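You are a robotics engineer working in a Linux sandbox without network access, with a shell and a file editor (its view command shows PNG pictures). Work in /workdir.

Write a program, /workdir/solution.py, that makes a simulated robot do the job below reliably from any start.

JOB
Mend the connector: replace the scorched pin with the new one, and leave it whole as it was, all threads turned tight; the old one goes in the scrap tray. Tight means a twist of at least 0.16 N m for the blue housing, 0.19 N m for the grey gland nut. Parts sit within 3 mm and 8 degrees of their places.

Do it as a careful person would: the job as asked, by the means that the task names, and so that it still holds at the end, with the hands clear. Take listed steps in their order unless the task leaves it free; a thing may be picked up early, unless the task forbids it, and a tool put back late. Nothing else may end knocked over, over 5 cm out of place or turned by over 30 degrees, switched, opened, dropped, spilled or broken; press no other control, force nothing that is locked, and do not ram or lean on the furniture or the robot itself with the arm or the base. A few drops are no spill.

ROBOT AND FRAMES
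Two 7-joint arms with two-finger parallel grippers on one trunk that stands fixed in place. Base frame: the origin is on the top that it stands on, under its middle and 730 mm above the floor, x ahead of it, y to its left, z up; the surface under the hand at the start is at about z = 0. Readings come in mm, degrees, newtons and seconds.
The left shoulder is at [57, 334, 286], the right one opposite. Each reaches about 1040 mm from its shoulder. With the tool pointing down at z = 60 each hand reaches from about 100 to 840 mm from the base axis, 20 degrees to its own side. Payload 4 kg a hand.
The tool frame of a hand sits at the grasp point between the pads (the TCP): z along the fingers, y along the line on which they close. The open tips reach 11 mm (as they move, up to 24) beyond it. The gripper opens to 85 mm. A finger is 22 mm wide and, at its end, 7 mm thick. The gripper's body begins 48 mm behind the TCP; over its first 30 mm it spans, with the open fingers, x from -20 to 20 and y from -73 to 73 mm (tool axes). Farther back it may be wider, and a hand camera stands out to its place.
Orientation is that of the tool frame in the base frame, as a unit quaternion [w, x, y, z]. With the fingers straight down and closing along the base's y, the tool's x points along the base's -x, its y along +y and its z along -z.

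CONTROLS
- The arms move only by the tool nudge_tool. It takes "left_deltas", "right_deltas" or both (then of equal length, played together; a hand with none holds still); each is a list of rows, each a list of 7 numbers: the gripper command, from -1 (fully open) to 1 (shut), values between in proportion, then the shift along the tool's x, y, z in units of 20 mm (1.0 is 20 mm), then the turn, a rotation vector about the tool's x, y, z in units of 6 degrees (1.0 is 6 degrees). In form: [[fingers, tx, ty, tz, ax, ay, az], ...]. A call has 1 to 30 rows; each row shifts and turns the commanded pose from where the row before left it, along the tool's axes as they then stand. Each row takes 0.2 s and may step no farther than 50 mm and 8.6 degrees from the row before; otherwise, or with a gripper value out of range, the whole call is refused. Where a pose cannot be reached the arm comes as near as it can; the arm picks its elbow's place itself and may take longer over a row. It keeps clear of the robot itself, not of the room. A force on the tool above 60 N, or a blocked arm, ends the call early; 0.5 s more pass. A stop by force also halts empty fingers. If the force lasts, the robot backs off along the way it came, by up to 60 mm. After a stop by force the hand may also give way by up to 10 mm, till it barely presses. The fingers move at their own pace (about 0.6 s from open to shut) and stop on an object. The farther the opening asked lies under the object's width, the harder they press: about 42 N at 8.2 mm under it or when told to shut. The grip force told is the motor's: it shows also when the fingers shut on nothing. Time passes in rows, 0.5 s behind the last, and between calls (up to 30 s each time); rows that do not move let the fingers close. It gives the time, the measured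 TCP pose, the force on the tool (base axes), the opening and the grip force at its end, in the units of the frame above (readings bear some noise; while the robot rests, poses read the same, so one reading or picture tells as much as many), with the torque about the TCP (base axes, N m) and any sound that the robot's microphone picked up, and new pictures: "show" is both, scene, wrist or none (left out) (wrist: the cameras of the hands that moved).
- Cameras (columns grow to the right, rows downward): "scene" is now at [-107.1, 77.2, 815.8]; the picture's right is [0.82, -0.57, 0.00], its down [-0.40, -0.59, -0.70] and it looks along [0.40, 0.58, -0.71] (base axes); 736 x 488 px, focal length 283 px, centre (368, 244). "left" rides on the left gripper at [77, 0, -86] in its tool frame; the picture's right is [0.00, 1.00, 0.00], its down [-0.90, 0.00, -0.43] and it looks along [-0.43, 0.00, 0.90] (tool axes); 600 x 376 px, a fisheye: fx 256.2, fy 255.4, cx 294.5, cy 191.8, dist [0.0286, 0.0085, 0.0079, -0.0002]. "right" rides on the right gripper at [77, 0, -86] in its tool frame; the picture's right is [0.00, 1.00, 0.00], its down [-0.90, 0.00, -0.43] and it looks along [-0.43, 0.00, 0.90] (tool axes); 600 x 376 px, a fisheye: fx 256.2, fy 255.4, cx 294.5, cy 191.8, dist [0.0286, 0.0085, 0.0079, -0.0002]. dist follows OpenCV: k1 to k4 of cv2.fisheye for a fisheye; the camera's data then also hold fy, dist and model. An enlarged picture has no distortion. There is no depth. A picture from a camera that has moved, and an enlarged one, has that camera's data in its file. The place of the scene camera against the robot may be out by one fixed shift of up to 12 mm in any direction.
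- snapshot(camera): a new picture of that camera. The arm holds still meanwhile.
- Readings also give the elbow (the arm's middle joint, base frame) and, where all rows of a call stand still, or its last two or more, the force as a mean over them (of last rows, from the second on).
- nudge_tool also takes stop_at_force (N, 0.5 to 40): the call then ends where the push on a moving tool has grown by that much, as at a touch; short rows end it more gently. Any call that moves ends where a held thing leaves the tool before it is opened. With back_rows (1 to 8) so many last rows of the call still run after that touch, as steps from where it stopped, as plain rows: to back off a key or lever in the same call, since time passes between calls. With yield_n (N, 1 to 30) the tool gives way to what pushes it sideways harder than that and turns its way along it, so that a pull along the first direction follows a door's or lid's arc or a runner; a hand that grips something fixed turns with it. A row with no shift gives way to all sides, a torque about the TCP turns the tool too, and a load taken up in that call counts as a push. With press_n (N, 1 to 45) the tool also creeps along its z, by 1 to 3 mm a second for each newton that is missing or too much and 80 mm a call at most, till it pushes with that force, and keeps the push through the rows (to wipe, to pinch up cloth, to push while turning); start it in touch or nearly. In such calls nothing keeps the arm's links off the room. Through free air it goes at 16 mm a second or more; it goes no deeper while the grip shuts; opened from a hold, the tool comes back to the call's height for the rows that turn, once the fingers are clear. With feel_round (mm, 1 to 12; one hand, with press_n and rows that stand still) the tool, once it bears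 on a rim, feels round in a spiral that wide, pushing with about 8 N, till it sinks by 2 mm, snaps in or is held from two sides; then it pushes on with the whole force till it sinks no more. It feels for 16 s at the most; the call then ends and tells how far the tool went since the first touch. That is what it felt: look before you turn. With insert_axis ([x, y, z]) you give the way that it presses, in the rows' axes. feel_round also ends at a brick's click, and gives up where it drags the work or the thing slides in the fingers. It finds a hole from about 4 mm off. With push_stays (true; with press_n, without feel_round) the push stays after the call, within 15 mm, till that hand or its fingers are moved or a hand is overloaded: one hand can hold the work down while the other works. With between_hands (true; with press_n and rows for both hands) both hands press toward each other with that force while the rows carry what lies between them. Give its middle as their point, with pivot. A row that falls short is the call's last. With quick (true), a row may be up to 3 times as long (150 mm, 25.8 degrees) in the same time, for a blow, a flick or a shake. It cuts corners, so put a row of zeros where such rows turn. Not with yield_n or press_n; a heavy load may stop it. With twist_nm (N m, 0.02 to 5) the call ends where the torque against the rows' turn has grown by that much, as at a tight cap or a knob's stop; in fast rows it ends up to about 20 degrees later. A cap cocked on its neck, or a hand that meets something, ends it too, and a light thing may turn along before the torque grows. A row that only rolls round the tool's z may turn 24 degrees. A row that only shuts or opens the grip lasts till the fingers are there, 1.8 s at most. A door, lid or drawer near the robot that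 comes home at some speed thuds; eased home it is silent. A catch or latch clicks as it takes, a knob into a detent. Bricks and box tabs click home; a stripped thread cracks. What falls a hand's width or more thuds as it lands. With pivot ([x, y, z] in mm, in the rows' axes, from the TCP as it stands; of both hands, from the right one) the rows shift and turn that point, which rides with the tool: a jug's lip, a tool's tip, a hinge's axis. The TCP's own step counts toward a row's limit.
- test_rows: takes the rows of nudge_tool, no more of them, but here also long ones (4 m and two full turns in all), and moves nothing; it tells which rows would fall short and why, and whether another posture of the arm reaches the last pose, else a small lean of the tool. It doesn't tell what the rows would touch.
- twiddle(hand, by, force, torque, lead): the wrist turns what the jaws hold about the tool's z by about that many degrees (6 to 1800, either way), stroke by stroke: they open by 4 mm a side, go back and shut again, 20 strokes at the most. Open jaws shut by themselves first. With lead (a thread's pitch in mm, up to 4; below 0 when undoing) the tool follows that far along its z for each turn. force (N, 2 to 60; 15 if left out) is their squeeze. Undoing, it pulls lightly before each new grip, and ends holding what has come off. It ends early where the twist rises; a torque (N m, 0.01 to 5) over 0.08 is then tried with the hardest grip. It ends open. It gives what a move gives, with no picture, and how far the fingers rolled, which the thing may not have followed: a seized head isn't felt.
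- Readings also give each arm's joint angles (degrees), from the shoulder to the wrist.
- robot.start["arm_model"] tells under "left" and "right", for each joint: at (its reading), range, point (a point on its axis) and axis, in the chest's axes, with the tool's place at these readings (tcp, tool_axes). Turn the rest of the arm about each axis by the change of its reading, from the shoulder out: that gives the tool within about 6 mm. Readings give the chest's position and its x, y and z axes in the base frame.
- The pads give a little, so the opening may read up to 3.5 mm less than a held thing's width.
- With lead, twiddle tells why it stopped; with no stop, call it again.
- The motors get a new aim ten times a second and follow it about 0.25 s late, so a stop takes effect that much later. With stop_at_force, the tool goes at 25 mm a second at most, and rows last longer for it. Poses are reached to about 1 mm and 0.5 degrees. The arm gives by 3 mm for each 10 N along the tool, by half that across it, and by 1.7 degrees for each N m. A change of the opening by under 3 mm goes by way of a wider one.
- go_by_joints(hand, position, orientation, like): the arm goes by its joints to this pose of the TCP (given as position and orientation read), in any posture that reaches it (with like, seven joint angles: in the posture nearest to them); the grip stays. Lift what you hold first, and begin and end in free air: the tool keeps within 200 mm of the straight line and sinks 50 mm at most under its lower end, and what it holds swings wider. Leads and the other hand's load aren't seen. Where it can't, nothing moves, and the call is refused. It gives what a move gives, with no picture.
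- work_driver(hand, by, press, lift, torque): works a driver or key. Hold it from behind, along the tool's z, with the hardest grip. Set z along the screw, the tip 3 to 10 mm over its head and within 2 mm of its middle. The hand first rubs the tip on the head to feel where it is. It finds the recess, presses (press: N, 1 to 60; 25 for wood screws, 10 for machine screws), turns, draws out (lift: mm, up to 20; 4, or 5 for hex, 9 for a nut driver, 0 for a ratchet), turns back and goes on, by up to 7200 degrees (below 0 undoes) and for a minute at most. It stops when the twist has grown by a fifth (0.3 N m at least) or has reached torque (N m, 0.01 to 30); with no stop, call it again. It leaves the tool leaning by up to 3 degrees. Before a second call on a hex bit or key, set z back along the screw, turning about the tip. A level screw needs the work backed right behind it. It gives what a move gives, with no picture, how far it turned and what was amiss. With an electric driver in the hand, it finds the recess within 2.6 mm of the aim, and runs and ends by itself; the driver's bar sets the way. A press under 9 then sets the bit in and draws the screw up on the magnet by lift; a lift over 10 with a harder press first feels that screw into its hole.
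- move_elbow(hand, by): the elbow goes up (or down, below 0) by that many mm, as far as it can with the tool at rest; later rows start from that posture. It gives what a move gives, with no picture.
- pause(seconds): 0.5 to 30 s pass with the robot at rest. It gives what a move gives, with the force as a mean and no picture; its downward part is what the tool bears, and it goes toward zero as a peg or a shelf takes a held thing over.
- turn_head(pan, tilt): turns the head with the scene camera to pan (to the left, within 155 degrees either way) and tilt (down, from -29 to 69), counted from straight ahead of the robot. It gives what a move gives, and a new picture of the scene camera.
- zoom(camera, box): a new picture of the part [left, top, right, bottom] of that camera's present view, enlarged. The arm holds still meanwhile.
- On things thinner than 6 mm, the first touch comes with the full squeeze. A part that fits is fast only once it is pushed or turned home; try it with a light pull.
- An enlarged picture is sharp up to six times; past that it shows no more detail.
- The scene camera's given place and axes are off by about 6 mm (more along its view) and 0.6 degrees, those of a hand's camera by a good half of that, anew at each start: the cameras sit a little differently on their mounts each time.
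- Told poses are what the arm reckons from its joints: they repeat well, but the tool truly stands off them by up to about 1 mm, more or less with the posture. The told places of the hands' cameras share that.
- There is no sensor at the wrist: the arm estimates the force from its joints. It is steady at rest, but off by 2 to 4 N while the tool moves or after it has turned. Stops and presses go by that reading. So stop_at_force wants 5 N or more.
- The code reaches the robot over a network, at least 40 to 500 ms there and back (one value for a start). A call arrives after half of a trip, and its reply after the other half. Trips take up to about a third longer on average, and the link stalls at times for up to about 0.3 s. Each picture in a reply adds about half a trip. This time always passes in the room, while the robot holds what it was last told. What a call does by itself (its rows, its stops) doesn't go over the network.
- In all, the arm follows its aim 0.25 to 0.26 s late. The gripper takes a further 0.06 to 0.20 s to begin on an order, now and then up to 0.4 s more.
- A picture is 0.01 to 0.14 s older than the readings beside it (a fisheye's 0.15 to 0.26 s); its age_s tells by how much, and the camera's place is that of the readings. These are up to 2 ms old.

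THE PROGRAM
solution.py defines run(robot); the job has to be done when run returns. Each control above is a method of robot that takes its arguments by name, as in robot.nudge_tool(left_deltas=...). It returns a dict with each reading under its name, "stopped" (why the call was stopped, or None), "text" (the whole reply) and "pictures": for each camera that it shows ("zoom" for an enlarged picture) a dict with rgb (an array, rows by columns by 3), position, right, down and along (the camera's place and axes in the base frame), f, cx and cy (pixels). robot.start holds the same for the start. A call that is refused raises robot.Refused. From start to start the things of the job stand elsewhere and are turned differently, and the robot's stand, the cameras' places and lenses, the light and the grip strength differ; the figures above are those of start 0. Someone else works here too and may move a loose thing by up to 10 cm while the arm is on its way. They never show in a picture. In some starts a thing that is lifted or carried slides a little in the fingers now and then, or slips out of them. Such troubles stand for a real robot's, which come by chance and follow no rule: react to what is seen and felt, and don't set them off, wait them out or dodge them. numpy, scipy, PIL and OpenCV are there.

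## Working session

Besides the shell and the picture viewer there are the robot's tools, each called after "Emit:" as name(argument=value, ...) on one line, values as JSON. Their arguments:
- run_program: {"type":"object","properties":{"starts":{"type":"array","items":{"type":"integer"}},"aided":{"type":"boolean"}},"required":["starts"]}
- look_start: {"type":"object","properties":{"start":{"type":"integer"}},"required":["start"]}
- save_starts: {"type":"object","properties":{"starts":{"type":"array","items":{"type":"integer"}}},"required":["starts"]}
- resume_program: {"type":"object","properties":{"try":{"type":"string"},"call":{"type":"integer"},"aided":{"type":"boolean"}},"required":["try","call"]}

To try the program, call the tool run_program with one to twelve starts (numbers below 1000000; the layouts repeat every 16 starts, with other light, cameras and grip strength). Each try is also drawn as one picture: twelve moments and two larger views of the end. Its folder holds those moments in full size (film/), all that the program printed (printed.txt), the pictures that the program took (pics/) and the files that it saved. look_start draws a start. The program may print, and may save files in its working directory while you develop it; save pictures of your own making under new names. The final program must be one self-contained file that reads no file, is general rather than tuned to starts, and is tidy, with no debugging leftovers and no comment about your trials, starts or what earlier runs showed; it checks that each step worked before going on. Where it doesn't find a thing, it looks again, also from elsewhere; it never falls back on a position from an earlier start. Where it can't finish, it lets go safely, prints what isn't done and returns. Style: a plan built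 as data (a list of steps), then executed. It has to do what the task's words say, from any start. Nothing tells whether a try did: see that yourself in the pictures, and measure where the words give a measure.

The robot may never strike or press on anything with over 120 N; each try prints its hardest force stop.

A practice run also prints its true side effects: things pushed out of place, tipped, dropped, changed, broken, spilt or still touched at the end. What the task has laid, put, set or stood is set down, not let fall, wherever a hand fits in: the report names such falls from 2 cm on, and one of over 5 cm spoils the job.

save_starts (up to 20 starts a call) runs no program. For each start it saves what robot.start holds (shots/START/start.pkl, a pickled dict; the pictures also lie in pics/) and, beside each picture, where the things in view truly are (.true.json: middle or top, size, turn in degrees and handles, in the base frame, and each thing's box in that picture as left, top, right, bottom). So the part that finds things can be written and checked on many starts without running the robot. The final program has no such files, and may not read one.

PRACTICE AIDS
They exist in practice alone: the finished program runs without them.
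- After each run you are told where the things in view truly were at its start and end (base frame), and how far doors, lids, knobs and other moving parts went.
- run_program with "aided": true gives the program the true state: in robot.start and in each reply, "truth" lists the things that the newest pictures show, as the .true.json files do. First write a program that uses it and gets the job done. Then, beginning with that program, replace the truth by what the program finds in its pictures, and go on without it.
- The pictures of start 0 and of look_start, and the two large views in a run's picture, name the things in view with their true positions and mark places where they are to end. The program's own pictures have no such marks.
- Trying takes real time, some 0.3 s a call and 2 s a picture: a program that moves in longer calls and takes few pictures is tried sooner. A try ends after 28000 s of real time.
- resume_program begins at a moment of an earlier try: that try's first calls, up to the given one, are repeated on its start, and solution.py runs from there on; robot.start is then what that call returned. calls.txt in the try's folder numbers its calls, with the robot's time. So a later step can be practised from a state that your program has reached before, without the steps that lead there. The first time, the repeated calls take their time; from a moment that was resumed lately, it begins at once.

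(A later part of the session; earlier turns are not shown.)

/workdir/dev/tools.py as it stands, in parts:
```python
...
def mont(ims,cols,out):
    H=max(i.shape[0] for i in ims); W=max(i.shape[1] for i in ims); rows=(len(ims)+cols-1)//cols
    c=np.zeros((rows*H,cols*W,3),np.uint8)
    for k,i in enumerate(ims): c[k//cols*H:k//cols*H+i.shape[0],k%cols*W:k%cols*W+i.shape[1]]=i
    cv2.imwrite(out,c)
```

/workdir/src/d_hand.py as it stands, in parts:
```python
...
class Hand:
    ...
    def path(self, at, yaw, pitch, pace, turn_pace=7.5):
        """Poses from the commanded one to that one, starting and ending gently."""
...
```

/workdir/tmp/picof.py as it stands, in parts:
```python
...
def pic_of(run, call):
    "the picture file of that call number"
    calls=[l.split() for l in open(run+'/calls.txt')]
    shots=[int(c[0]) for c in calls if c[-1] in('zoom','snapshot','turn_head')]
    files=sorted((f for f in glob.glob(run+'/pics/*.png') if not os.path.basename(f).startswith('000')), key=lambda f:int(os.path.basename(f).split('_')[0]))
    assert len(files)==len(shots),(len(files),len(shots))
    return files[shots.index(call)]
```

```bash
cd /workdir && sed -n 98,184p runs/040_start53/log.txt | grep -v "^#" | cut -c1-200; echo; sed -n 340,805p runs/040_start53/log.txt | grep "fit BASE\|PRINT\|fit KEEPER\|fit NEW" | cut -c1-140 | awk 'NR%1==0' | head -150; cat runs/040_start53/printed.txt | head -60
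```

```text
STEP tell which pin is scorched
      fit mix x15 q=0.84 at=[399.7, 548.3, 9.5] yaw=75.1 lean=0.0 hand=[0.2, 0.6, 134.7]
STEP set aside the pin keeper
      fit BASE x1 q=0.95 at=[399.9, 548.5, 9.5] yaw=74.9 lean=0.0 hand=[0.7, 0.6, 130.5]
      fit KEEPER x4 q=0.96 at=[399.7, 548.8, 77.4] yaw=74.5 lean=0.0 hand=[1.0, 0.5, 62.6]
      fit KEEPER x1 q=0.98 at=[399.4, 549.3, 107.9] yaw=74.5 lean=0.0 hand=[-0.3, 0.5, 43.2]
      fit KEEPER x1 q=0.93 at=[509.5, 552.4, 130.0] yaw=73.9 lean=0.0 hand=[-0.2, 0.5, 43.1]
      fit KEEPER x1 q=0.95 at=[510.1, 551.8, 9.3] yaw=74.0 lean=0.0 hand=[-0.3, 0.5, 43.2]
      fit KEEPER x4 q=0.95 at=[509.8, 552.1, 9.4] yaw=74.0 lean=0.0 hand=[0.0, 0.9, 62.7]
STEP lay the scorched pin in the scrap tray
      fit BASE x1 q=0.95 at=[399.9, 548.3, 9.5] yaw=74.9 lean=0.0 hand=[-12.7, 0.4, 122.5]
      fit OLD_PIN x4 q=0.97 at=[403.2, 560.9, 31.5] yaw=74.9 lean=0.0 hand=[0.3, 0.4, 100.5]
      fit OLD_PIN x1 q=0.94 at=[402.9, 561.0, 87.0] yaw=74.8 lean=0.0 hand=[0.3, 0.4, 71.7]
      fit OLD_PIN x1 q=0.97 at=[249.3, 440.8, 134.5] yaw=79.0 lean=25.1 hand=[0.4, 0.5, 71.6]
STEP put in the new pin
      fit NEW_PIN x4 q=0.94 at=[353.8, 424.8, 11.6] yaw=0.0 lean=0.2 hand=[-0.0, -0.0, 102.6]
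      fit NEW_PIN x1 q=0.93 at=[353.5, 424.6, 53.0] yaw=0.0 lean=0.0 hand=[-0.5, 0.5, 70.7]
      fit NEW_PIN x1 q=0.93 at=[402.1, 561.4, 126.3] yaw=0.0 lean=0.0 hand=[-0.5, 0.5, 70.7]
      fit BASE x1 q=0.91 at=[399.7, 547.9, 9.5] yaw=74.9 lean=0.0 hand=[-13.9, 2.1, 187.5]
      fit NEW_PIN x1 q=0.92 at=[402.4, 560.6, 31.5] yaw=0.0 lean=0.0 hand=[-0.7, 0.5, 71.1]
      fit BASE x1 q=0.94 at=[399.6, 548.4, 9.5] yaw=74.9 lean=0.0 hand=[-13.9, 1.1, 119.0]
      fit NEW_PIN x4 q=1.00 at=[402.6, 560.6, 31.7] yaw=0.0 lean=0.0 hand=[-1.2, 0.8, 96.8]
STEP put back the pin keeper

      fit KEEPER x1 q=0.82 at=[399.5, 548.5, 93.2] yaw=72.9 lean=0.0 hand=[-0.6, 0.5, 47.1]
      fit KEEPER x1 q=0.83 at=[399.7, 548.6, 103.2] yaw=72.7 lean=0.0 hand=[-0.7, 0.5, 47.1]
      fit BASE x1 q=0.94 at=[399.8, 547.7, 9.5] yaw=72.9 lean=0.0 hand=[-1.5, 0.7, 140.8]
      fit KEEPER x1 q=0.83 at=[399.9, 548.1, 93.4] yaw=72.8 lean=0.0 hand=[-0.7, 0.5, 47.1]
      fit KEEPER x1 q=0.83 at=[400.2, 548.2, 103.6] yaw=73.1 lean=0.0 hand=[-0.7, 0.5, 47.1]
      fit BASE x1 q=0.95 at=[399.7, 548.4, 9.5] yaw=72.9 lean=0.0 hand=[-0.6, -0.1, 141.2]
      fit KEEPER x1 q=0.81 at=[399.3, 549.0, 93.2] yaw=73.0 lean=0.0 hand=[-0.7, 0.5, 47.1]
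      fit KEEPER x1 q=0.83 at=[399.6, 549.4, 103.5] yaw=73.3 lean=0.0 hand=[-0.7, 0.5, 47.2]
      fit BASE x1 q=0.95 at=[400.0, 548.3, 9.5] yaw=72.9 lean=0.0 hand=[-1.7, 1.1, 141.2]
      fit KEEPER x1 q=0.83 at=[399.1, 549.4, 93.3] yaw=73.6 lean=0.0 hand=[-0.7, 0.5, 47.2]
      fit KEEPER x1 q=0.84 at=[399.6, 549.9, 103.3] yaw=74.0 lean=0.0 hand=[-0.7, 0.5, 47.1]
      fit BASE x1 q=0.94 at=[399.9, 548.3, 9.5] yaw=72.9 lean=0.0 hand=[-2.1, 1.2, 140.9]
      fit KEEPER x1 q=0.83 at=[399.4, 547.6, 93.2] yaw=73.1 lean=0.0 hand=[-0.7, 0.5, 47.2]
PRINT put back the pin keeper: the keeper does not go in
      fit KEEPER x1 q=0.83 at=[399.4, 547.8, 111.6] yaw=72.7 lean=0.0 hand=[-0.7, 0.5, 47.1]
      fit KEEPER x1 q=0.83 at=[511.4, 553.2, 130.3] yaw=71.8 lean=0.0 hand=[-0.7, 0.5, 47.0]
      fit KEEPER x1 q=0.83 at=[511.6, 553.4, 9.2] yaw=71.5 lean=0.0 hand=[-0.7, 0.5, 47.0]
      fit KEEPER x4 q=0.72 at=[511.1, 552.8, 9.1] yaw=70.4 lean=0.1 hand=[-0.1, 0.9, 67.1]
      fit NEW_PIN x2 q=0.92 at=[403.1, 561.1, 37.3] yaw=-0.0 lean=1.3 hand=[-0.6, 0.1, 185.8]
      fit KEEPER x4 q=0.73 at=[511.4, 552.9, 9.2] yaw=69.5 lean=0.2 hand=[-1.6, 0.1, 111.3]
      fit KEEPER x1 q=0.83 at=[511.0, 553.7, 24.7] yaw=69.8 lean=0.0 hand=[0.7, 0.2, 42.0]
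      fit KEEPER x1 q=0.86 at=[401.0, 549.5, 126.6] yaw=72.8 lean=0.0 hand=[0.7, 0.5, 45.9]
      fit BASE x1 q=0.88 at=[400.1, 548.3, 9.5] yaw=72.8 lean=0.0 hand=[-0.9, -0.3, 162.9]
      fit KEEPER x1 q=0.86 at=[400.1, 549.1, 93.4] yaw=72.9 lean=0.0 hand=[0.7, 0.2, 45.8]
      fit KEEPER x1 q=0.82 at=[400.7, 549.7, 103.8] yaw=72.5 lean=0.0 hand=[0.7, 0.2, 45.9]
      fit BASE x1 q=0.94 at=[400.0, 548.1, 9.5] yaw=72.8 lean=0.0 hand=[-1.4, -0.1, 140.2]
      fit KEEPER x1 q=0.84 at=[400.4, 549.1, 93.4] yaw=72.8 lean=0.0 hand=[0.7, 0.2, 45.9]
      fit KEEPER x1 q=0.84 at=[400.7, 549.6, 103.6] yaw=72.3 lean=0.0 hand=[0.6, 0.2, 45.9]
      fit BASE x1 q=0.96 at=[399.8, 548.2, 9.5] yaw=72.8 lean=0.0 hand=[-1.2, -0.5, 140.0]
      fit KEEPER x1 q=0.81 at=[400.1, 549.1, 93.0] yaw=73.5 lean=0.0 hand=[0.7, -0.2, 45.8]
      fit KEEPER x1 q=0.82 at=[401.1, 550.7, 103.0] yaw=73.7 lean=0.0 hand=[0.7, -0.2, 45.8]
      fit BASE x1 q=0.97 at=[399.9, 548.7, 9.5] yaw=72.8 lean=0.0 hand=[-1.8, -1.1, 139.3]
      fit KEEPER x1 q=0.85 at=[398.7, 547.9, 93.2] yaw=74.1 lean=0.0 hand=[-0.3, 0.4, 45.7]
      fit KEEPER x1 q=0.84 at=[398.1, 546.9, 103.4] yaw=74.5 lean=0.0 hand=[-0.4, 0.5, 45.8]
      fit BASE x1 q=0.96 at=[399.9, 548.3, 9.5] yaw=72.8 lean=0.0 hand=[1.2, 1.8, 139.7]
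      fit KEEPER x1 q=0.84 at=[399.8, 549.1, 93.2] yaw=73.0 lean=0.0 hand=[-0.9, 0.5, 45.7]
      fit KEEPER x1 q=0.84 at=[399.8, 549.5, 103.1] yaw=73.7 lean=0.0 hand=[-0.9, 0.5, 45.8]
      fit BASE x1 q=0.98 at=[399.8, 548.5, 9.5] yaw=72.8 lean=0.0 hand=[-5.4, 0.8, 139.2]
      fit KEEPER x1 q=0.84 at=[399.6, 547.5, 93.4] yaw=73.5 lean=0.0 hand=[-0.9, 0.5, 45.7]
PRINT put back the pin keeper: the keeper does not go in
      fit KEEPER x1 q=0.85 at=[399.5, 548.1, 110.6] yaw=74.6 lean=0.0 hand=[-0.9, 0.5, 45.7]
      fit KEEPER x1 q=0.85 at=[510.3, 552.8, 132.9] yaw=72.9 lean=0.0 hand=[-0.8, 0.5, 45.5]
      fit KEEPER x1 q=0.82 at=[510.8, 551.6, 9.2] yaw=72.4 lean=0.0 hand=[-1.0, 0.5, 45.7]
      fit KEEPER x4 q=0.71 at=[510.7, 551.9, 9.2] yaw=71.6 lean=0.0 hand=[-0.6, 0.3, 65.4]
      fit NEW_PIN x2 q=0.93 at=[403.3, 560.2, 33.1] yaw=0.0 lean=0.4 hand=[0.7, 1.0, 191.3]
      fit KEEPER x4 q=0.72 at=[510.4, 551.7, 9.3] yaw=70.4 lean=0.2 hand=[0.4, 0.7, 112.5]
      fit KEEPER x1 q=0.81 at=[510.1, 551.8, 25.2] yaw=70.2 lean=0.0 hand=[0.8, 0.6, 43.8]
      fit KEEPER x1 q=0.84 at=[399.7, 547.7, 132.8] yaw=72.9 lean=0.0 hand=[0.7, 0.6, 44.0]
      fit BASE x1 q=0.90 at=[400.0, 548.2, 9.5] yaw=73.4 lean=0.0 hand=[1.1, 1.4, 167.3]
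      fit KEEPER x1 q=0.84 at=[399.5, 548.0, 93.6] yaw=74.1 lean=0.0 hand=[0.7, 0.5, 44.0]
      fit KEEPER x1 q=0.82 at=[399.1, 547.4, 103.1] yaw=74.6 lean=0.0 hand=[0.7, 0.5, 44.1]
      fit BASE x1 q=0.95 at=[399.8, 548.3, 9.5] yaw=73.4 lean=0.0 hand=[1.7, 0.7, 137.6]
      fit KEEPER x1 q=0.82 at=[399.5, 548.5, 93.3] yaw=73.6 lean=0.0 hand=[0.6, 0.5, 44.1]
      fit KEEPER x1 q=0.84 at=[398.8, 547.7, 103.7] yaw=73.4 lean=0.0 hand=[0.6, 0.5, 44.0]
      fit BASE x1 q=0.95 at=[400.0, 548.5, 9.5] yaw=73.4 lean=0.0 hand=[1.6, 1.1, 138.3]
      fit KEEPER x1 q=0.81 at=[400.8, 548.7, 93.3] yaw=73.5 lean=0.0 hand=[0.6, 0.4, 44.0]
      fit KEEPER x1 q=0.84 at=[400.3, 548.6, 103.8] yaw=74.0 lean=0.0 hand=[0.6, 0.4, 43.9]
      fit BASE x1 q=0.96 at=[399.8, 548.4, 9.5] yaw=73.4 lean=0.0 hand=[0.3, -0.4, 138.2]
      fit KEEPER x1 q=0.83 at=[398.7, 547.8, 93.1] yaw=73.7 lean=0.0 hand=[-0.2, 0.4, 44.0]
      fit KEEPER x1 q=0.83 at=[397.3, 545.6, 103.3] yaw=73.7 lean=0.0 hand=[-0.2, 0.4, 44.1]
      fit BASE x1 q=0.94 at=[399.6, 548.5, 9.5] yaw=73.4 lean=0.0 hand=[3.2, 1.6, 137.8]
      fit KEEPER x1 q=0.85 at=[398.8, 549.2, 93.3] yaw=74.3 lean=0.0 hand=[-0.5, 0.4, 44.0]
      fit KEEPER x1 q=0.84 at=[398.1, 547.2, 103.6] yaw=73.7 lean=0.0 hand=[-0.5, 0.4, 44.0]
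      fit BASE x1 q=0.94 at=[400.2, 548.2, 9.5] yaw=73.4 lean=0.0 hand=[-2.1, 2.0, 138.1]
      fit KEEPER x1 q=0.80 at=[399.9, 547.8, 93.5] yaw=73.5 lean=0.0 hand=[-0.5, 0.4, 43.9]
PRINT put back the pin keeper: the keeper does not go in
      fit KEEPER x1 q=0.85 at=[399.4, 547.0, 111.6] yaw=74.1 lean=0.0 hand=[-0.5, 0.5, 44.0]
      fit KEEPER x1 q=0.81 at=[510.1, 551.3, 133.5] yaw=72.9 lean=0.0 hand=[-0.5, 0.5, 43.7]
      fit KEEPER x1 q=0.80 at=[511.2, 551.4, 9.2] yaw=72.7 lean=0.0 hand=[-0.6, 0.5, 43.9]
      fit KEEPER x4 q=0.71 at=[511.1, 551.5, 9.2] yaw=72.7 lean=0.0 hand=[-0.2, 1.5, 63.1]
      fit NEW_PIN x2 q=0.94 at=[403.4, 560.3, 32.2] yaw=-0.0 lean=0.2 hand=[-0.9, 0.5, 192.3]
      fit KEEPER x4 q=0.72 at=[511.5, 551.6, 9.3] yaw=71.6 lean=0.1 hand=[-0.1, 0.3, 112.4]
      fit KEEPER x1 q=0.78 at=[511.5, 551.0, 24.5] yaw=71.6 lean=0.0 hand=[-0.3, 0.8, 44.1]
      fit KEEPER x1 q=0.82 at=[400.4, 548.4, 132.0] yaw=73.6 lean=0.0 hand=[-0.4, 0.8, 44.2]
      fit BASE x1 q=0.87 at=[400.0, 548.4, 9.5] yaw=73.6 lean=0.0 hand=[-0.5, 0.6, 166.7]
      fit KEEPER x1 q=0.86 at=[399.2, 547.8, 93.0] yaw=73.3 lean=1.3 hand=[-1.2, 0.6, 44.3]
      fit KEEPER x1 q=0.83 at=[399.2, 546.1, 103.3] yaw=73.2 lean=1.4 hand=[-1.3, 0.6, 44.4]
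      fit BASE x1 q=0.93 at=[399.9, 548.4, 9.5] yaw=73.6 lean=0.0 hand=[1.2, 0.8, 138.2]
      fit KEEPER x1 q=0.83 at=[398.9, 548.0, 93.2] yaw=72.8 lean=0.0 hand=[-1.5, 0.5, 44.2]
      fit KEEPER x1 q=0.83 at=[398.7, 547.4, 102.9] yaw=73.4 lean=0.0 hand=[-1.6, 0.5, 44.3]
      fit BASE x1 q=0.94 at=[400.2, 548.6, 9.5] yaw=73.6 lean=0.0 hand=[-2.9, 1.3, 137.7]
      fit KEEPER x1 q=0.85 at=[400.9, 549.5, 93.0] yaw=73.4 lean=0.0 hand=[-1.6, 0.2, 44.2]
      fit KEEPER x1 q=0.83 at=[401.2, 550.5, 103.1] yaw=73.4 lean=0.0 hand=[-1.6, 0.2, 44.3]
      fit BASE x1 q=0.96 at=[399.9, 548.9, 9.5] yaw=73.6 lean=0.0 hand=[-8.1, -0.7, 137.7]
      fit KEEPER x1 q=0.83 at=[400.0, 549.7, 93.2] yaw=73.8 lean=0.0 hand=[-1.8, 0.4, 44.1]
      fit KEEPER x1 q=0.82 at=[399.8, 549.4, 102.9] yaw=73.8 lean=0.0 hand=[-1.8, 0.4, 44.2]
      fit BASE x1 q=0.94 at=[400.0, 548.3, 9.5] yaw=73.6 lean=0.0 hand=[-7.6, 0.4, 137.4]
      fit KEEPER x1 q=0.83 at=[399.7, 548.9, 93.0] yaw=73.5 lean=0.0 hand=[-2.4, 0.5, 44.0]
      fit KEEPER x1 q=0.83 at=[400.5, 548.1, 103.4] yaw=73.5 lean=0.0 hand=[-2.5, 0.5, 44.1]
      fit BASE x1 q=0.95 at=[400.3, 548.6, 9.5] yaw=73.6 lean=0.0 hand=[-7.8, 0.2, 137.8]
      fit KEEPER x1 q=0.83 at=[399.8, 548.0, 93.1] yaw=72.9 lean=0.0 hand=[-2.4, 0.5, 44.0]
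PRINT put back the pin keeper: the keeper does not go in
      fit KEEPER x1 q=0.83 at=[400.4, 548.3, 111.3] yaw=72.6 lean=0.0 hand=[-2.4, 0.5, 44.0]
      fit KEEPER x1 q=0.84 at=[510.8, 552.7, 134.0] yaw=69.9 lean=0.0 hand=[-2.3, 0.5, 43.8]
      fit KEEPER x1 q=0.82 at=[512.8, 551.5, 9.3] yaw=69.9 lean=0.0 hand=[-2.4, 0.5, 43.9]
      fit KEEPER x4 q=0.71 at=[512.3, 551.9, 9.5] yaw=68.5 lean=0.0 hand=[-1.9, 1.0, 64.0]
      fit NEW_PIN x2 q=0.94 at=[403.5, 560.5, 34.4] yaw=-0.0 lean=0.6 hand=[-0.8, -1.6, 191.2]
      fit BASE x1 q=0.90 at=[400.1, 548.4, 9.5] yaw=74.5 lean=0.0 hand=[-13.2, -0.3, 122.8]
      fit NEW_PIN x4 q=1.00 at=[403.8, 560.7, 33.5] yaw=-1.2 lean=0.8 hand=[-0.5, -0.1, 98.8]
      fit NEW_PIN x1 q=0.91 at=[403.2, 560.8, 84.8] yaw=-1.1 lean=0.0 hand=[-0.6, 0.2, 74.0]
      fit NEW_PIN x1 q=0.96 at=[403.0, 560.5, 128.2] yaw=-1.1 lean=0.0 hand=[-0.8, 0.2, 74.4]
      fit BASE x1 q=0.85 at=[399.9, 547.8, 9.5] yaw=74.9 lean=0.0 hand=[-13.6, 0.8, 193.1]
      fit NEW_PIN x1 q=0.94 at=[402.2, 560.7, 31.8] yaw=-0.1 lean=0.0 hand=[-1.0, 0.2, 74.7]
      fit BASE x1 q=0.88 at=[400.2, 548.3, 9.5] yaw=75.2 lean=0.0 hand=[-13.3, 1.2, 122.8]
      fit NEW_PIN x4 q=1.00 at=[402.9, 560.5, 31.7] yaw=0.2 lean=0.0 hand=[-0.8, 0.7, 100.6]
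      fit KEEPER x4 q=0.96 at=[512.0, 551.5, 9.5] yaw=59.1 lean=0.1 hand=[-0.9, 0.2, 122.7]
      fit KEEPER x1 q=0.93 at=[511.7, 551.8, 24.5] yaw=59.0 lean=0.0 hand=[-0.2, 0.6, 43.2]
      fit KEEPER x1 q=0.94 at=[400.7, 548.5, 131.2] yaw=75.2 lean=0.0 hand=[-0.3, 0.6, 43.3]
      fit BASE x1 q=0.88 at=[400.2, 548.2, 9.5] yaw=74.6 lean=0.0 hand=[-0.8, -0.1, 165.0]
      fit KEEPER x1 q=0.93 at=[400.6, 548.4, 77.4] yaw=74.9 lean=0.0 hand=[-0.4, 0.5, 43.4]
      fit BASE x1 q=0.90 at=[400.3, 548.4, 9.5] yaw=75.5 lean=0.0 hand=[-0.8, 0.3, 131.3]
      fit KEEPER x4 q=0.95 at=[400.8, 548.4, 77.4] yaw=74.9 lean=0.0 hand=[-0.7, 0.9, 63.4]
put back the pin keeper: the keeper does not go in
put back the pin keeper: the keeper does not go in
put back the pin keeper: the keeper does not go in
put back the pin keeper: the keeper does not go in
put back the pin keeper: the keeper does not go in
The connector is mended and the scorched pin lies in the scrap tray.
```

```bash
cd /workdir && cat tmp/picof.py; cat dev/tools.py; cat src/c_vision.py | sed -n 1,220p
```

```text
import sys,re,glob,os
def pic_of(run, call):
    "the picture file of that call number"
    calls=[l.split() for l in open(run+'/calls.txt')]
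    shots=[int(c[0]) for c in calls if c[-1] in('zoom','snapshot','turn_head')]
    files=sorted((f for f in glob.glob(run+'/pics/*.png') if not os.path.basename(f).startswith('000')), key=lambda f:int(os.path.basename(f).split('_')[0]))
    assert len(files)==len(shots),(len(files),len(shots))
    return files[shots.index(call)]
import sys, json, glob, os, cv2, numpy as np
sys.path.insert(0,'/workdir')
def load_src(files=None):
    g={'__name__':'sol'}
    import types
    m=types.ModuleType('sol'); sys.modules['sol']=m
    src=''.join(open(f).read() for f in (files or sorted(glob.glob('/workdir/src/*.py')))); src=src.replace("- lopsided)","- lopsided*globals().get('LOP',1))")
    exec(compile(src,'sol','exec'),m.__dict__)
    return m
S=load_src()
def picture(name):
    name=name[:-4] if name.endswith('.png') else name
    p=json.load(open(name+'.json')); p['rgb']=cv2.imread(name+'.png')[:,:,::-1].copy(); return p
CAM=S.Pose(np.array([77.,0,-86]),np.array([[0,1,0],[-.9,0,-.43],[-.43,0,.9]]).T)
u,_,vt=np.linalg.svd(CAM.axes); CAM.axes=u@vt
def view(name,width=None,mount=None):
    v=S.View(picture(name),mount=mount)
    if width is not None: v.tool=v.told@CAM.inverse(); v.width=width
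    return v
def draw(v,items,out=None,scale=1.,reach=1.):
    im=cv2.resize(np.ascontiguousarray(v.picture['rgb'][:,:,::-1]),None,fx=scale,fy=scale,interpolation=cv2.INTER_CUBIC)
    for it in items:
        sh,po=it[:2]; ot=it[2] if len(it)>2 else ()
        P,A,g,w=v.edges(sh,po,reach,ot)
        for p,gg,ww in zip(v.project(P),g,w):
            c=(0,255,0) if abs(gg)<.4 and ww>.5 else ((0,255,255) if ww>.5 else (255,0,255))
            cv2.circle(im,tuple(int(x) for x in (p+.5)*scale*16-8),16,c,-1,cv2.LINE_AA,4)
    if out: cv2.imwrite(out,im)
    return im
def mont(ims,cols,out):
    H=max(i.shape[0] for i in ims); W=max(i.shape[1] for i in ims); rows=(len(ims)+cols-1)//cols
    c=np.zeros((rows*H,cols*W,3),np.uint8)
    for k,i in enumerate(ims): c[k//cols*H:k//cols*H+i.shape[0],k%cols*W:k%cols*W+i.shape[1]]=i
    cv2.imwrite(out,c)
# ---------------------------------------------------------------- pictures

def finger_reach(width):
    """How far the fingertips stand beyond the TCP."""
    return float(np.interp(width, [25, 55, 70, 85], [24, 20.5, 17, 11]))


def hand_contains(points, width, margin=0.):
    """Whether points in the tool frame lie within the fingers, the gripper's body or its camera."""
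    x, y, z = points[..., 0], np.abs(points[..., 1]), points[..., 2]
    half, back = width / 2, finger_reach(width) - z
    inner = np.interp(back, [38, 39, 72], [half, half + 3, 8]) * (z > -48)
    outer = np.interp(back, [0, 14, 26, 45, 72], [half + 7.5, half + 8.5, half + 18, half + 25, 73])
    thick = np.interp(back, [24, 30, 45, 92, 102], [11, 14, 20, 20, 45])
    fingers = (back > -margin) & (np.abs(x) < thick + margin) & (y > inner - margin) & (y < outer + margin)
    return fingers | ((x > 0) & (x < 100 + margin) & (y < 28 + margin) & (z < -64 + margin))


def hand_corners(width):
    """Points that bound the hand from below, in the tool frame."""
    boxes = [(-11, 11, width / 2 + 8, finger_reach(width)), (-20, 20, 73, -48), (-45, 45, 45, -78), (20, 100, 28, -64)]
    return np.array([[x, y, z] for x0, x1, half, z in boxes for x in (x0, x1) for y in (-half, half)])


def blueness(rgb):
    return np.clip((rgb[..., 2] - rgb[..., 0]) / (rgb.sum(-1) + 30) / .25, 0, 1)


def redness(rgb):
    return np.clip(((rgb[..., 0] - 2 * rgb[..., 1] + rgb[..., 2]) / (rgb.sum(-1) + 30) - .12) / .25, 0, 1)


def brassiness(rgb):
    return np.clip((np.log(rgb + 10) @ np.float32([-2, 3, -1]) + .1) / .3, 0, 1)


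def darkness(rgb):
    return -np.log(rgb.max(-1) + 15) / .7


CUES = {
    'blue': lambda inner, outer: blueness(inner) - blueness(outer),
    'not blue': lambda inner, outer: blueness(outer) - blueness(inner),
    'red': lambda inner, outer: redness(inner) - redness(outer),
    'brass': lambda inner, outer: brassiness(inner) - brassiness(outer),
    'dark': lambda inner, outer: darkness(inner) - darkness(outer),
    'any': lambda inner, outer: np.linalg.norm(np.log((inner + 20) / (outer + 20)), axis=-1) / .5,
}


class View:
    """A picture with its camera; tool and width tell where the fingers stood in front of it."""

    def __init__(self, picture, tool=None, width=0., mount=None):
        self.picture, self.tool, self.width = picture, tool, width
        self.rgb = cv2.GaussianBlur(np.asarray(picture['rgb'], np.float32), (0, 0), .7)
        self.focal = np.array([picture['f'], picture.get('fy') or picture['f']], float)
        self.centre = np.array([picture['cx'], picture['cy']], float)
        self.bend = picture['dist'] if picture.get('model') == 'fisheye' else None
        self.told = Pose(np.array(picture['position'], float),
                         np.array([picture['right'], picture['down'], picture['along']], float).T)
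        self.correct(mount)

    def correct(self, mount):
        """Puts the camera where it truly sits; mount is that offset in the camera's own frame."""
        self.camera = self.told @ mount if mount else self.told

    def bent(self, angle):
        return 1 + sum(k * angle ** (2 * i + 2) for i, k in enumerate(self.bend))

    def project(self, points):
        local = self.camera.inner(points)
        if self.bend is None:
            scale = 1 / np.maximum(local[..., 2], 1e-3)
        else:
            off = np.maximum(np.hypot(local[..., 0], local[..., 1]), 1e-9)
            angle = np.arctan2(off, local[..., 2])
            scale = angle * self.bent(angle) / off
        return self.centre + self.focal * local[..., :2] * scale[..., None]

    def on_level(self, pixels, z):
        """Where the rays through those pixels meet the level z."""
        flat = (np.asarray(pixels, float) - self.centre) / self.focal
        off = np.maximum(np.linalg.norm(flat, axis=-1, keepdims=True), 1e-9)
        angle = np.arctan(off)
        if self.bend is not None:
            for _ in range(8):
                angle = off / self.bent(angle)
        ray = np.concatenate([flat / off * np.sin(angle), np.cos(angle)], -1) @ self.camera.axes.T
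        return self.camera.at + ray * (z - self.camera.at[2]) / np.minimum(ray[..., 2:], -1e-3)

    def pixel_size(self, point):
        return np.linalg.norm(point - self.camera.at) / self.focal[0]

    def shows(self, points):
        pixels = self.project(points)
        return ((pixels > 2) & (pixels < np.array(self.rgb.shape[1::-1]) - 3)).all(-1)

    def colours(self, points):
        """The colours at a two-dimensional array of points."""
        return cv2.remap(self.rgb, self.project(points).astype(np.float32), None, cv2.INTER_LINEAR,
                         borderMode=cv2.BORDER_REPLICATE)

    def sees(self, points, solids=()):
        """Which points are in the picture and not behind the fingers or the (shape, pose) solids."""
        toward = self.camera.at - points
        seen = self.shows(points)
        near = points[:, None] + unit(toward)[:, None] * np.r_[np.geomspace(.8, 28, 28), 32:130:4][:, None]
        for shape, pose in solids:
            seen &= ~shape.contains(pose.inner(near)).any(1)
        if self.tool:
            far = self.camera.at - unit(toward)[:, None] * np.arange(55, 150, 2.5)[:, None]
            before = np.arange(55, 150, 2.5) < np.linalg.norm(toward, axis=1)[:, None]
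            seen &= ~(hand_contains(self.tool.inner(far), self.width, 1.2) & before).any(1)
        return seen

    def outline(self, shape, pose, others=(), spacing=1.5):
        """The visible edge points of a part, the way out across each edge, and their cues."""
        points, tangents, normals, cues = shape.outline(pose.inner(self.camera.at), spacing)
        points = pose.outer(points)
        across = unit(np.cross(tangents @ pose.axes.T, points - self.camera.at))
        across *= np.sign((across * (normals @ pose.axes.T)).sum(1))[:, None]
        seen = self.sees(points, [(shape, pose), *others])
        return points[seen], across[seen], cues[seen]

    def contrast(self, inner, outer, cues):
        """How well the colour steps fit the cues, from 0 up; one row for each cue."""
        result = np.zeros(inner.shape[:2], np.float32)
        for cue in set(cues):
            rows = cues == cue
            result[rows] = CUES[cue](inner[rows], outer[rows])
        return result

    def edges(self, shape, pose, reach, others=()):
        """For each outline point: how far out the edge in the picture lies, and how clear it is."""
        points, across, cues = self.outline(shape, pose, others, max(.8, shape.radius / 16))
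        if len(points) < 8:
            return points, across, np.zeros(len(points)), np.zeros(len(points))
        grain = max(reach / 12, .6 * self.pixel_size(pose.at))
        count = int(np.ceil(reach / grain)) + 3
        offsets = np.arange(-count, count + 1) * grain
        colours = self.colours(points[:, None] + across[:, None] * offsets[:, None])
        inner, outer = colours[:, :-2], colours[:, 2:]
        steps = np.maximum(self.contrast(inner, outer, cues), np.minimum(CUES['any'](inner, outer), .15))
        steps = cv2.GaussianBlur(steps + .05 * CUES['any'](inner, outer), (3, 1), 0)
        peaks = (steps[:, 1:-1] >= steps[:, :-2]) & (steps[:, 1:-1] >= steps[:, 2:])
        merit = peaks * np.minimum(steps[:, 1:-1], .3 + .2 * steps[:, 1:-1]) / (1 + (offsets[2:-2] / reach) ** 2)
        best, rows = merit.argmax(1) + 1, np.arange(len(points))
        window = colours[rows[:, None], np.clip(best[:, None] + np.arange(-2, 5), 0, 2 * count)]
        ramp = np.maximum((np.diff(window, axis=1) * (window[:, -1:] - window[:, :1])).sum(-1), 0) ** 2 + 1e-6
        fine = ramp @ (np.arange(6) - 2.5) / ramp.sum(1)
        return points, across, offsets[best + 1] + fine * grain, np.clip(steps[rows, best] / .12 - .3, 0, 1)


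Fit = namedtuple('Fit', 'pose quality')


def robust_solve(slopes, gaps, weights, scale, spread, drift):
    """Least squares that discounts outliers; each unknown, with its drift so far, keeps to its spread."""
    step = np.zeros(slopes.shape[1])
    for narrowing in (3, 2, 1, 1):
        trust = weights / (1 + ((gaps - slopes @ step) / (scale * narrowing)) ** 2) ** 2 / (3 * scale) ** 2
        step = np.linalg.solve((slopes.T * trust) @ slopes + np.diag(spread ** -2.),
                               (slopes.T * trust) @ gaps - drift / spread ** 2)
    return step


def fit(views, shape, guess, spread, reach=3., others=(), frame=np.eye(3)):
    """Fits a part's pose; spread gives how free it is to shift and turn along the axes of frame."""
    pose, drift, spread = guess, np.zeros(6), np.maximum(np.array(spread, float), 1e-3)
    finest = max(.7, 1.5 * views[0].pixel_size(guess.at))
    for band in [*np.geomspace(max(reach, finest), finest, 5), finest]:
        edges = [view.edges(shape, pose, band, others) for view in views]
        points, across, gaps, weights = map(np.concatenate, zip(*edges))
        middle = shape.middle(pose)
        slopes = np.hstack([across @ frame, np.radians(np.cross(points - middle, across)) @ frame])
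        step = robust_solve(slopes, gaps, weights, band / 4, spread, drift)
        drift += step
        rotation = turn(frame @ step[3:])
        pose = Pose(middle + frame @ step[:3] + rotation @ (pose.at - middle), rotation @ pose.axes)
    hits = weights * (np.abs(gaps - slopes @ step) < finest * .5)
    return Fit(pose, float(hits.sum() / max(len(hits), 40 * len(views))))


def best_fit(fits):
    return max(fits, key=lambda found: found.quality, default=Fit(None, 0.))


def ranking(scans):
    """The fits of several scans together, the best first."""
    return sorted((found for fits in scans for found in fits), key=lambda found: -found.quality)


def scan(view, shape, guess, radius, grid, others=()):
    """Tries a part at level shifts round guess; gives rough fits, the best first."""
    tile = min(20., radius)
    ticks = np.arange(-tile, tile + grid / 2, grid)
    shifts = np.stack([*np.meshgrid(ticks, ticks), np.zeros((len(ticks),) * 2)], -1).reshape(-1, 3)
    span = np.arange(-np.ceil((radius - tile) / (2 * tile)), np.ceil((radius - tile) / (2 * tile)) + 1) * 2 * tile
    found = []
    for x in span:
        for y in span:
            pose = guess.shifted([x, y, 0])
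            if np.hypot(x, y) > radius + tile or not view.shows(shape.middle(pose)):
                continue
            points, across, cues = view.outline(shape, pose, others, max(2., shape.radius / 5))
            if len(points) < 12:
                continue
            inner, outer = (view.colours((points + side * grid * across)[:, None] + shifts) for side in (-.8, .8))
            scores = np.clip(view.contrast(inner, outer, cues), 0, .7).sum(0) / .7 / max(len(points), 30)
            found.append(Fit(pose.shifted(shifts[scores.argmax()]), float(scores.max())))
    return ranking([found])


def suspects(view, shape, guesses, others, twins):
    """The likeliest poses of a part in a wide picture.

    The guesses are poses, each with a radius to search; twins are points on things that look alike.
    """
    rough = ranking(scan(view, shape, guess, radius, 2.2, others * (radius < 20))[:5] for guess, radius in guesses)
```

```bash
cd /workdir && sed -n 220,316p src/c_vision.py; cat > tmp/k53.py <<'E'
import sys; sys.path[:0]=['/workdir/dev','/workdir/tmp']
from tools import *; from picof import pic_of
r='runs/040_start53'
ims=[cv2.resize(cv2.imread(pic_of(r,c)),(480,480)) for c in (147,153,156,160,207,238)]
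mont(ims,3,'tmp/k53.png')
E
python3 tmp/k53.py
```

```text
    rough = ranking(scan(view, shape, guess, radius, 2.2, others * (radius < 20))[:5] for guess, radius in guesses)
    heads, poses = [], []
    for pose, quality in rough:
        head = pose.outer(UP * shape.height * .85)
        off_twins = np.linalg.norm(view.project(twins) - view.project(head), axis=1) * view.pixel_size(head)
        distinct = (off_twins > 6).all() and all(np.linalg.norm(head - other) > 10 for other in heads)
        if distinct and quality > .25 and len(poses) < 5:
            heads.append(head)
            poses.append(pose)
    return poses


def triangulate(views, shape, pose, grid, others):
    """Fits a part in any posture to two views, beginning with its pose as the first one shows it."""
    ray = unit(views[0].camera.at - shape.middle(pose))
    along = ranking(scan(views[1], shape, pose.shifted(ray * step), grid, grid, others) for step in range(-15, 40, 2))
    pose = along[0].pose if along else pose
    for reach in (4., 2.5):
        pose = fit(views, shape, pose, [4, 4, 6, 10, 10, 10], reach, others).pose
    return Fit(pose, min(fit([view], shape, pose, [1, 1, 1, .5, .5, .5], 2., others).quality for view in views))


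def blue_housings(view, foot):
    """Rough fits to the things in a wide picture that look like the housing, its foot at that level."""
    count, _, stats, middles = cv2.connectedComponentsWithStats((blueness(view.rgb) > .5).astype(np.uint8))
    found = []
    for label in range(1, count):
        point = view.on_level(middles[label], foot + 35)
        if 700 < stats[label, cv2.CC_STAT_AREA] * view.pixel_size(point) ** 2 < 9000 and np.hypot(*point[:2]) < 1100:
            found += scan(view, HOUSING, upright(at_height(point, foot)), 30, max(2.5, view.pixel_size(point)))[:1]
    return found


def calibrate(views, shape, guess):
    """Finds the camera's offset on its mount and the upright part's place from views all round it."""
    mount, pose, drift = Pose(np.zeros(3)), guess, np.zeros(9)
    spread = np.array([20, 20, 1.5, 4, 4, 4, .4, .4, .4])
    for rough in (True, False, False):
        seen = []
        for view in views:
            starts = [pose]
            if rough:
                starts += [found.pose for rise in (-5, 0, 5)
                           for found in scan(view, shape, guess.shifted(UP * rise), 18, 2.)]
            alone = best_fit(fit([view], shape, start, [5, 5, 5, .5, .5, 0]) for start in starts).pose
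            points, across, gaps, weights = view.edges(shape, alone, .8)
            seen.append((alone.inner(points), view.camera.inner(points + across * gaps[:, None]),
                         across @ view.camera.axes, weights))
        weights = np.concatenate([entry[3] for entry in seen])
        for scale in (10, 3, 1, .4, .2, .2):
            slopes, gaps = [], []
            for view, (model, edge, across, _) in zip(views, seen):
                gaps.append((across * (edge - view.camera.inner(pose.outer(model)))).sum(1))
                slopes.append(np.hstack([across @ view.camera.axes.T, -across, -np.radians(np.cross(edge, across))]))
            step = robust_solve(np.vstack(slopes), np.concatenate(gaps), weights * scale ** 2, scale, spread, drift)
            drift += step
            pose, mount = pose.shifted(step[:3]), mount @ Pose(step[3:6], turn(step[6:]))
            for view in views:
                view.correct(mount)
    return mount, pose, float(np.average(np.abs(np.concatenate(gaps)) < .8, weights=weights))


def level_grid(centre, half, step):
    ticks = np.arange(-half, half + 1., step)
    return centre + np.stack([*np.meshgrid(ticks, ticks), np.zeros((len(ticks),) * 2)], -1)


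def bare_board(views, centre):
    """Points of the board round the connector, and how far the bare wood reaches round each."""
    grid = level_grid(centre, 300, 3)
    ring = np.abs(np.linalg.norm(grid - centre, axis=-1) - 94) < 6
    votes, voters = np.zeros((2, *ring.shape), int)
    for view in views:
        logs, shown = np.log(view.colours(grid) + 8), view.shows(grid)
        tint = np.stack([logs[..., 0] - logs[..., 1], logs[..., 1] - logs[..., 2], logs[..., 1]], -1)
        votes += shown & (np.abs(tint - np.median(tint[ring & shown], 0)) < [.1, .25, .8]).all(-1)
        voters += shown
    bare = ((votes > 0) & (2 * votes >= voters)).astype(np.uint8)
    bare = cv2.morphologyEx(cv2.medianBlur(bare, 3), cv2.MORPH_OPEN, np.ones((5, 5)))
    labels = cv2.connectedComponents(bare)[1]
    bare = np.isin(labels, labels[ring]) & (bare > 0)
    room = 3 * cv2.distanceTransform(np.pad(bare, 1).astype(np.uint8), cv2.DIST_L2, 5)[1:-1, 1:-1]
    return grid[bare], room[bare]


def find_tray(view, centre, half):
    """The pose of the red tray near centre, a point of the board, or None."""
    grid = level_grid(centre + UP * TRAY.height, half, 2)
    red = ((redness(view.colours(grid)) > .35) & view.shows(grid)).astype(np.uint8)
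    count, labels = cv2.connectedComponents(cv2.morphologyEx(red, cv2.MORPH_CLOSE, np.ones((5, 5))))
    for label in range(1, count):
        points = grid[labels == label][:, :2].astype(np.float32)
        middle, size, angle = cv2.minAreaRect(points)
        if (np.abs(np.sort(size)[::-1] - TRAY_SIZE - 3) < 12).all() and 4 * len(points) > .75 * size[0] * size[1]:
            return upright(at_height(middle, centre[2]), angle + 90 * (size[0] < size[1]))
    return None
```

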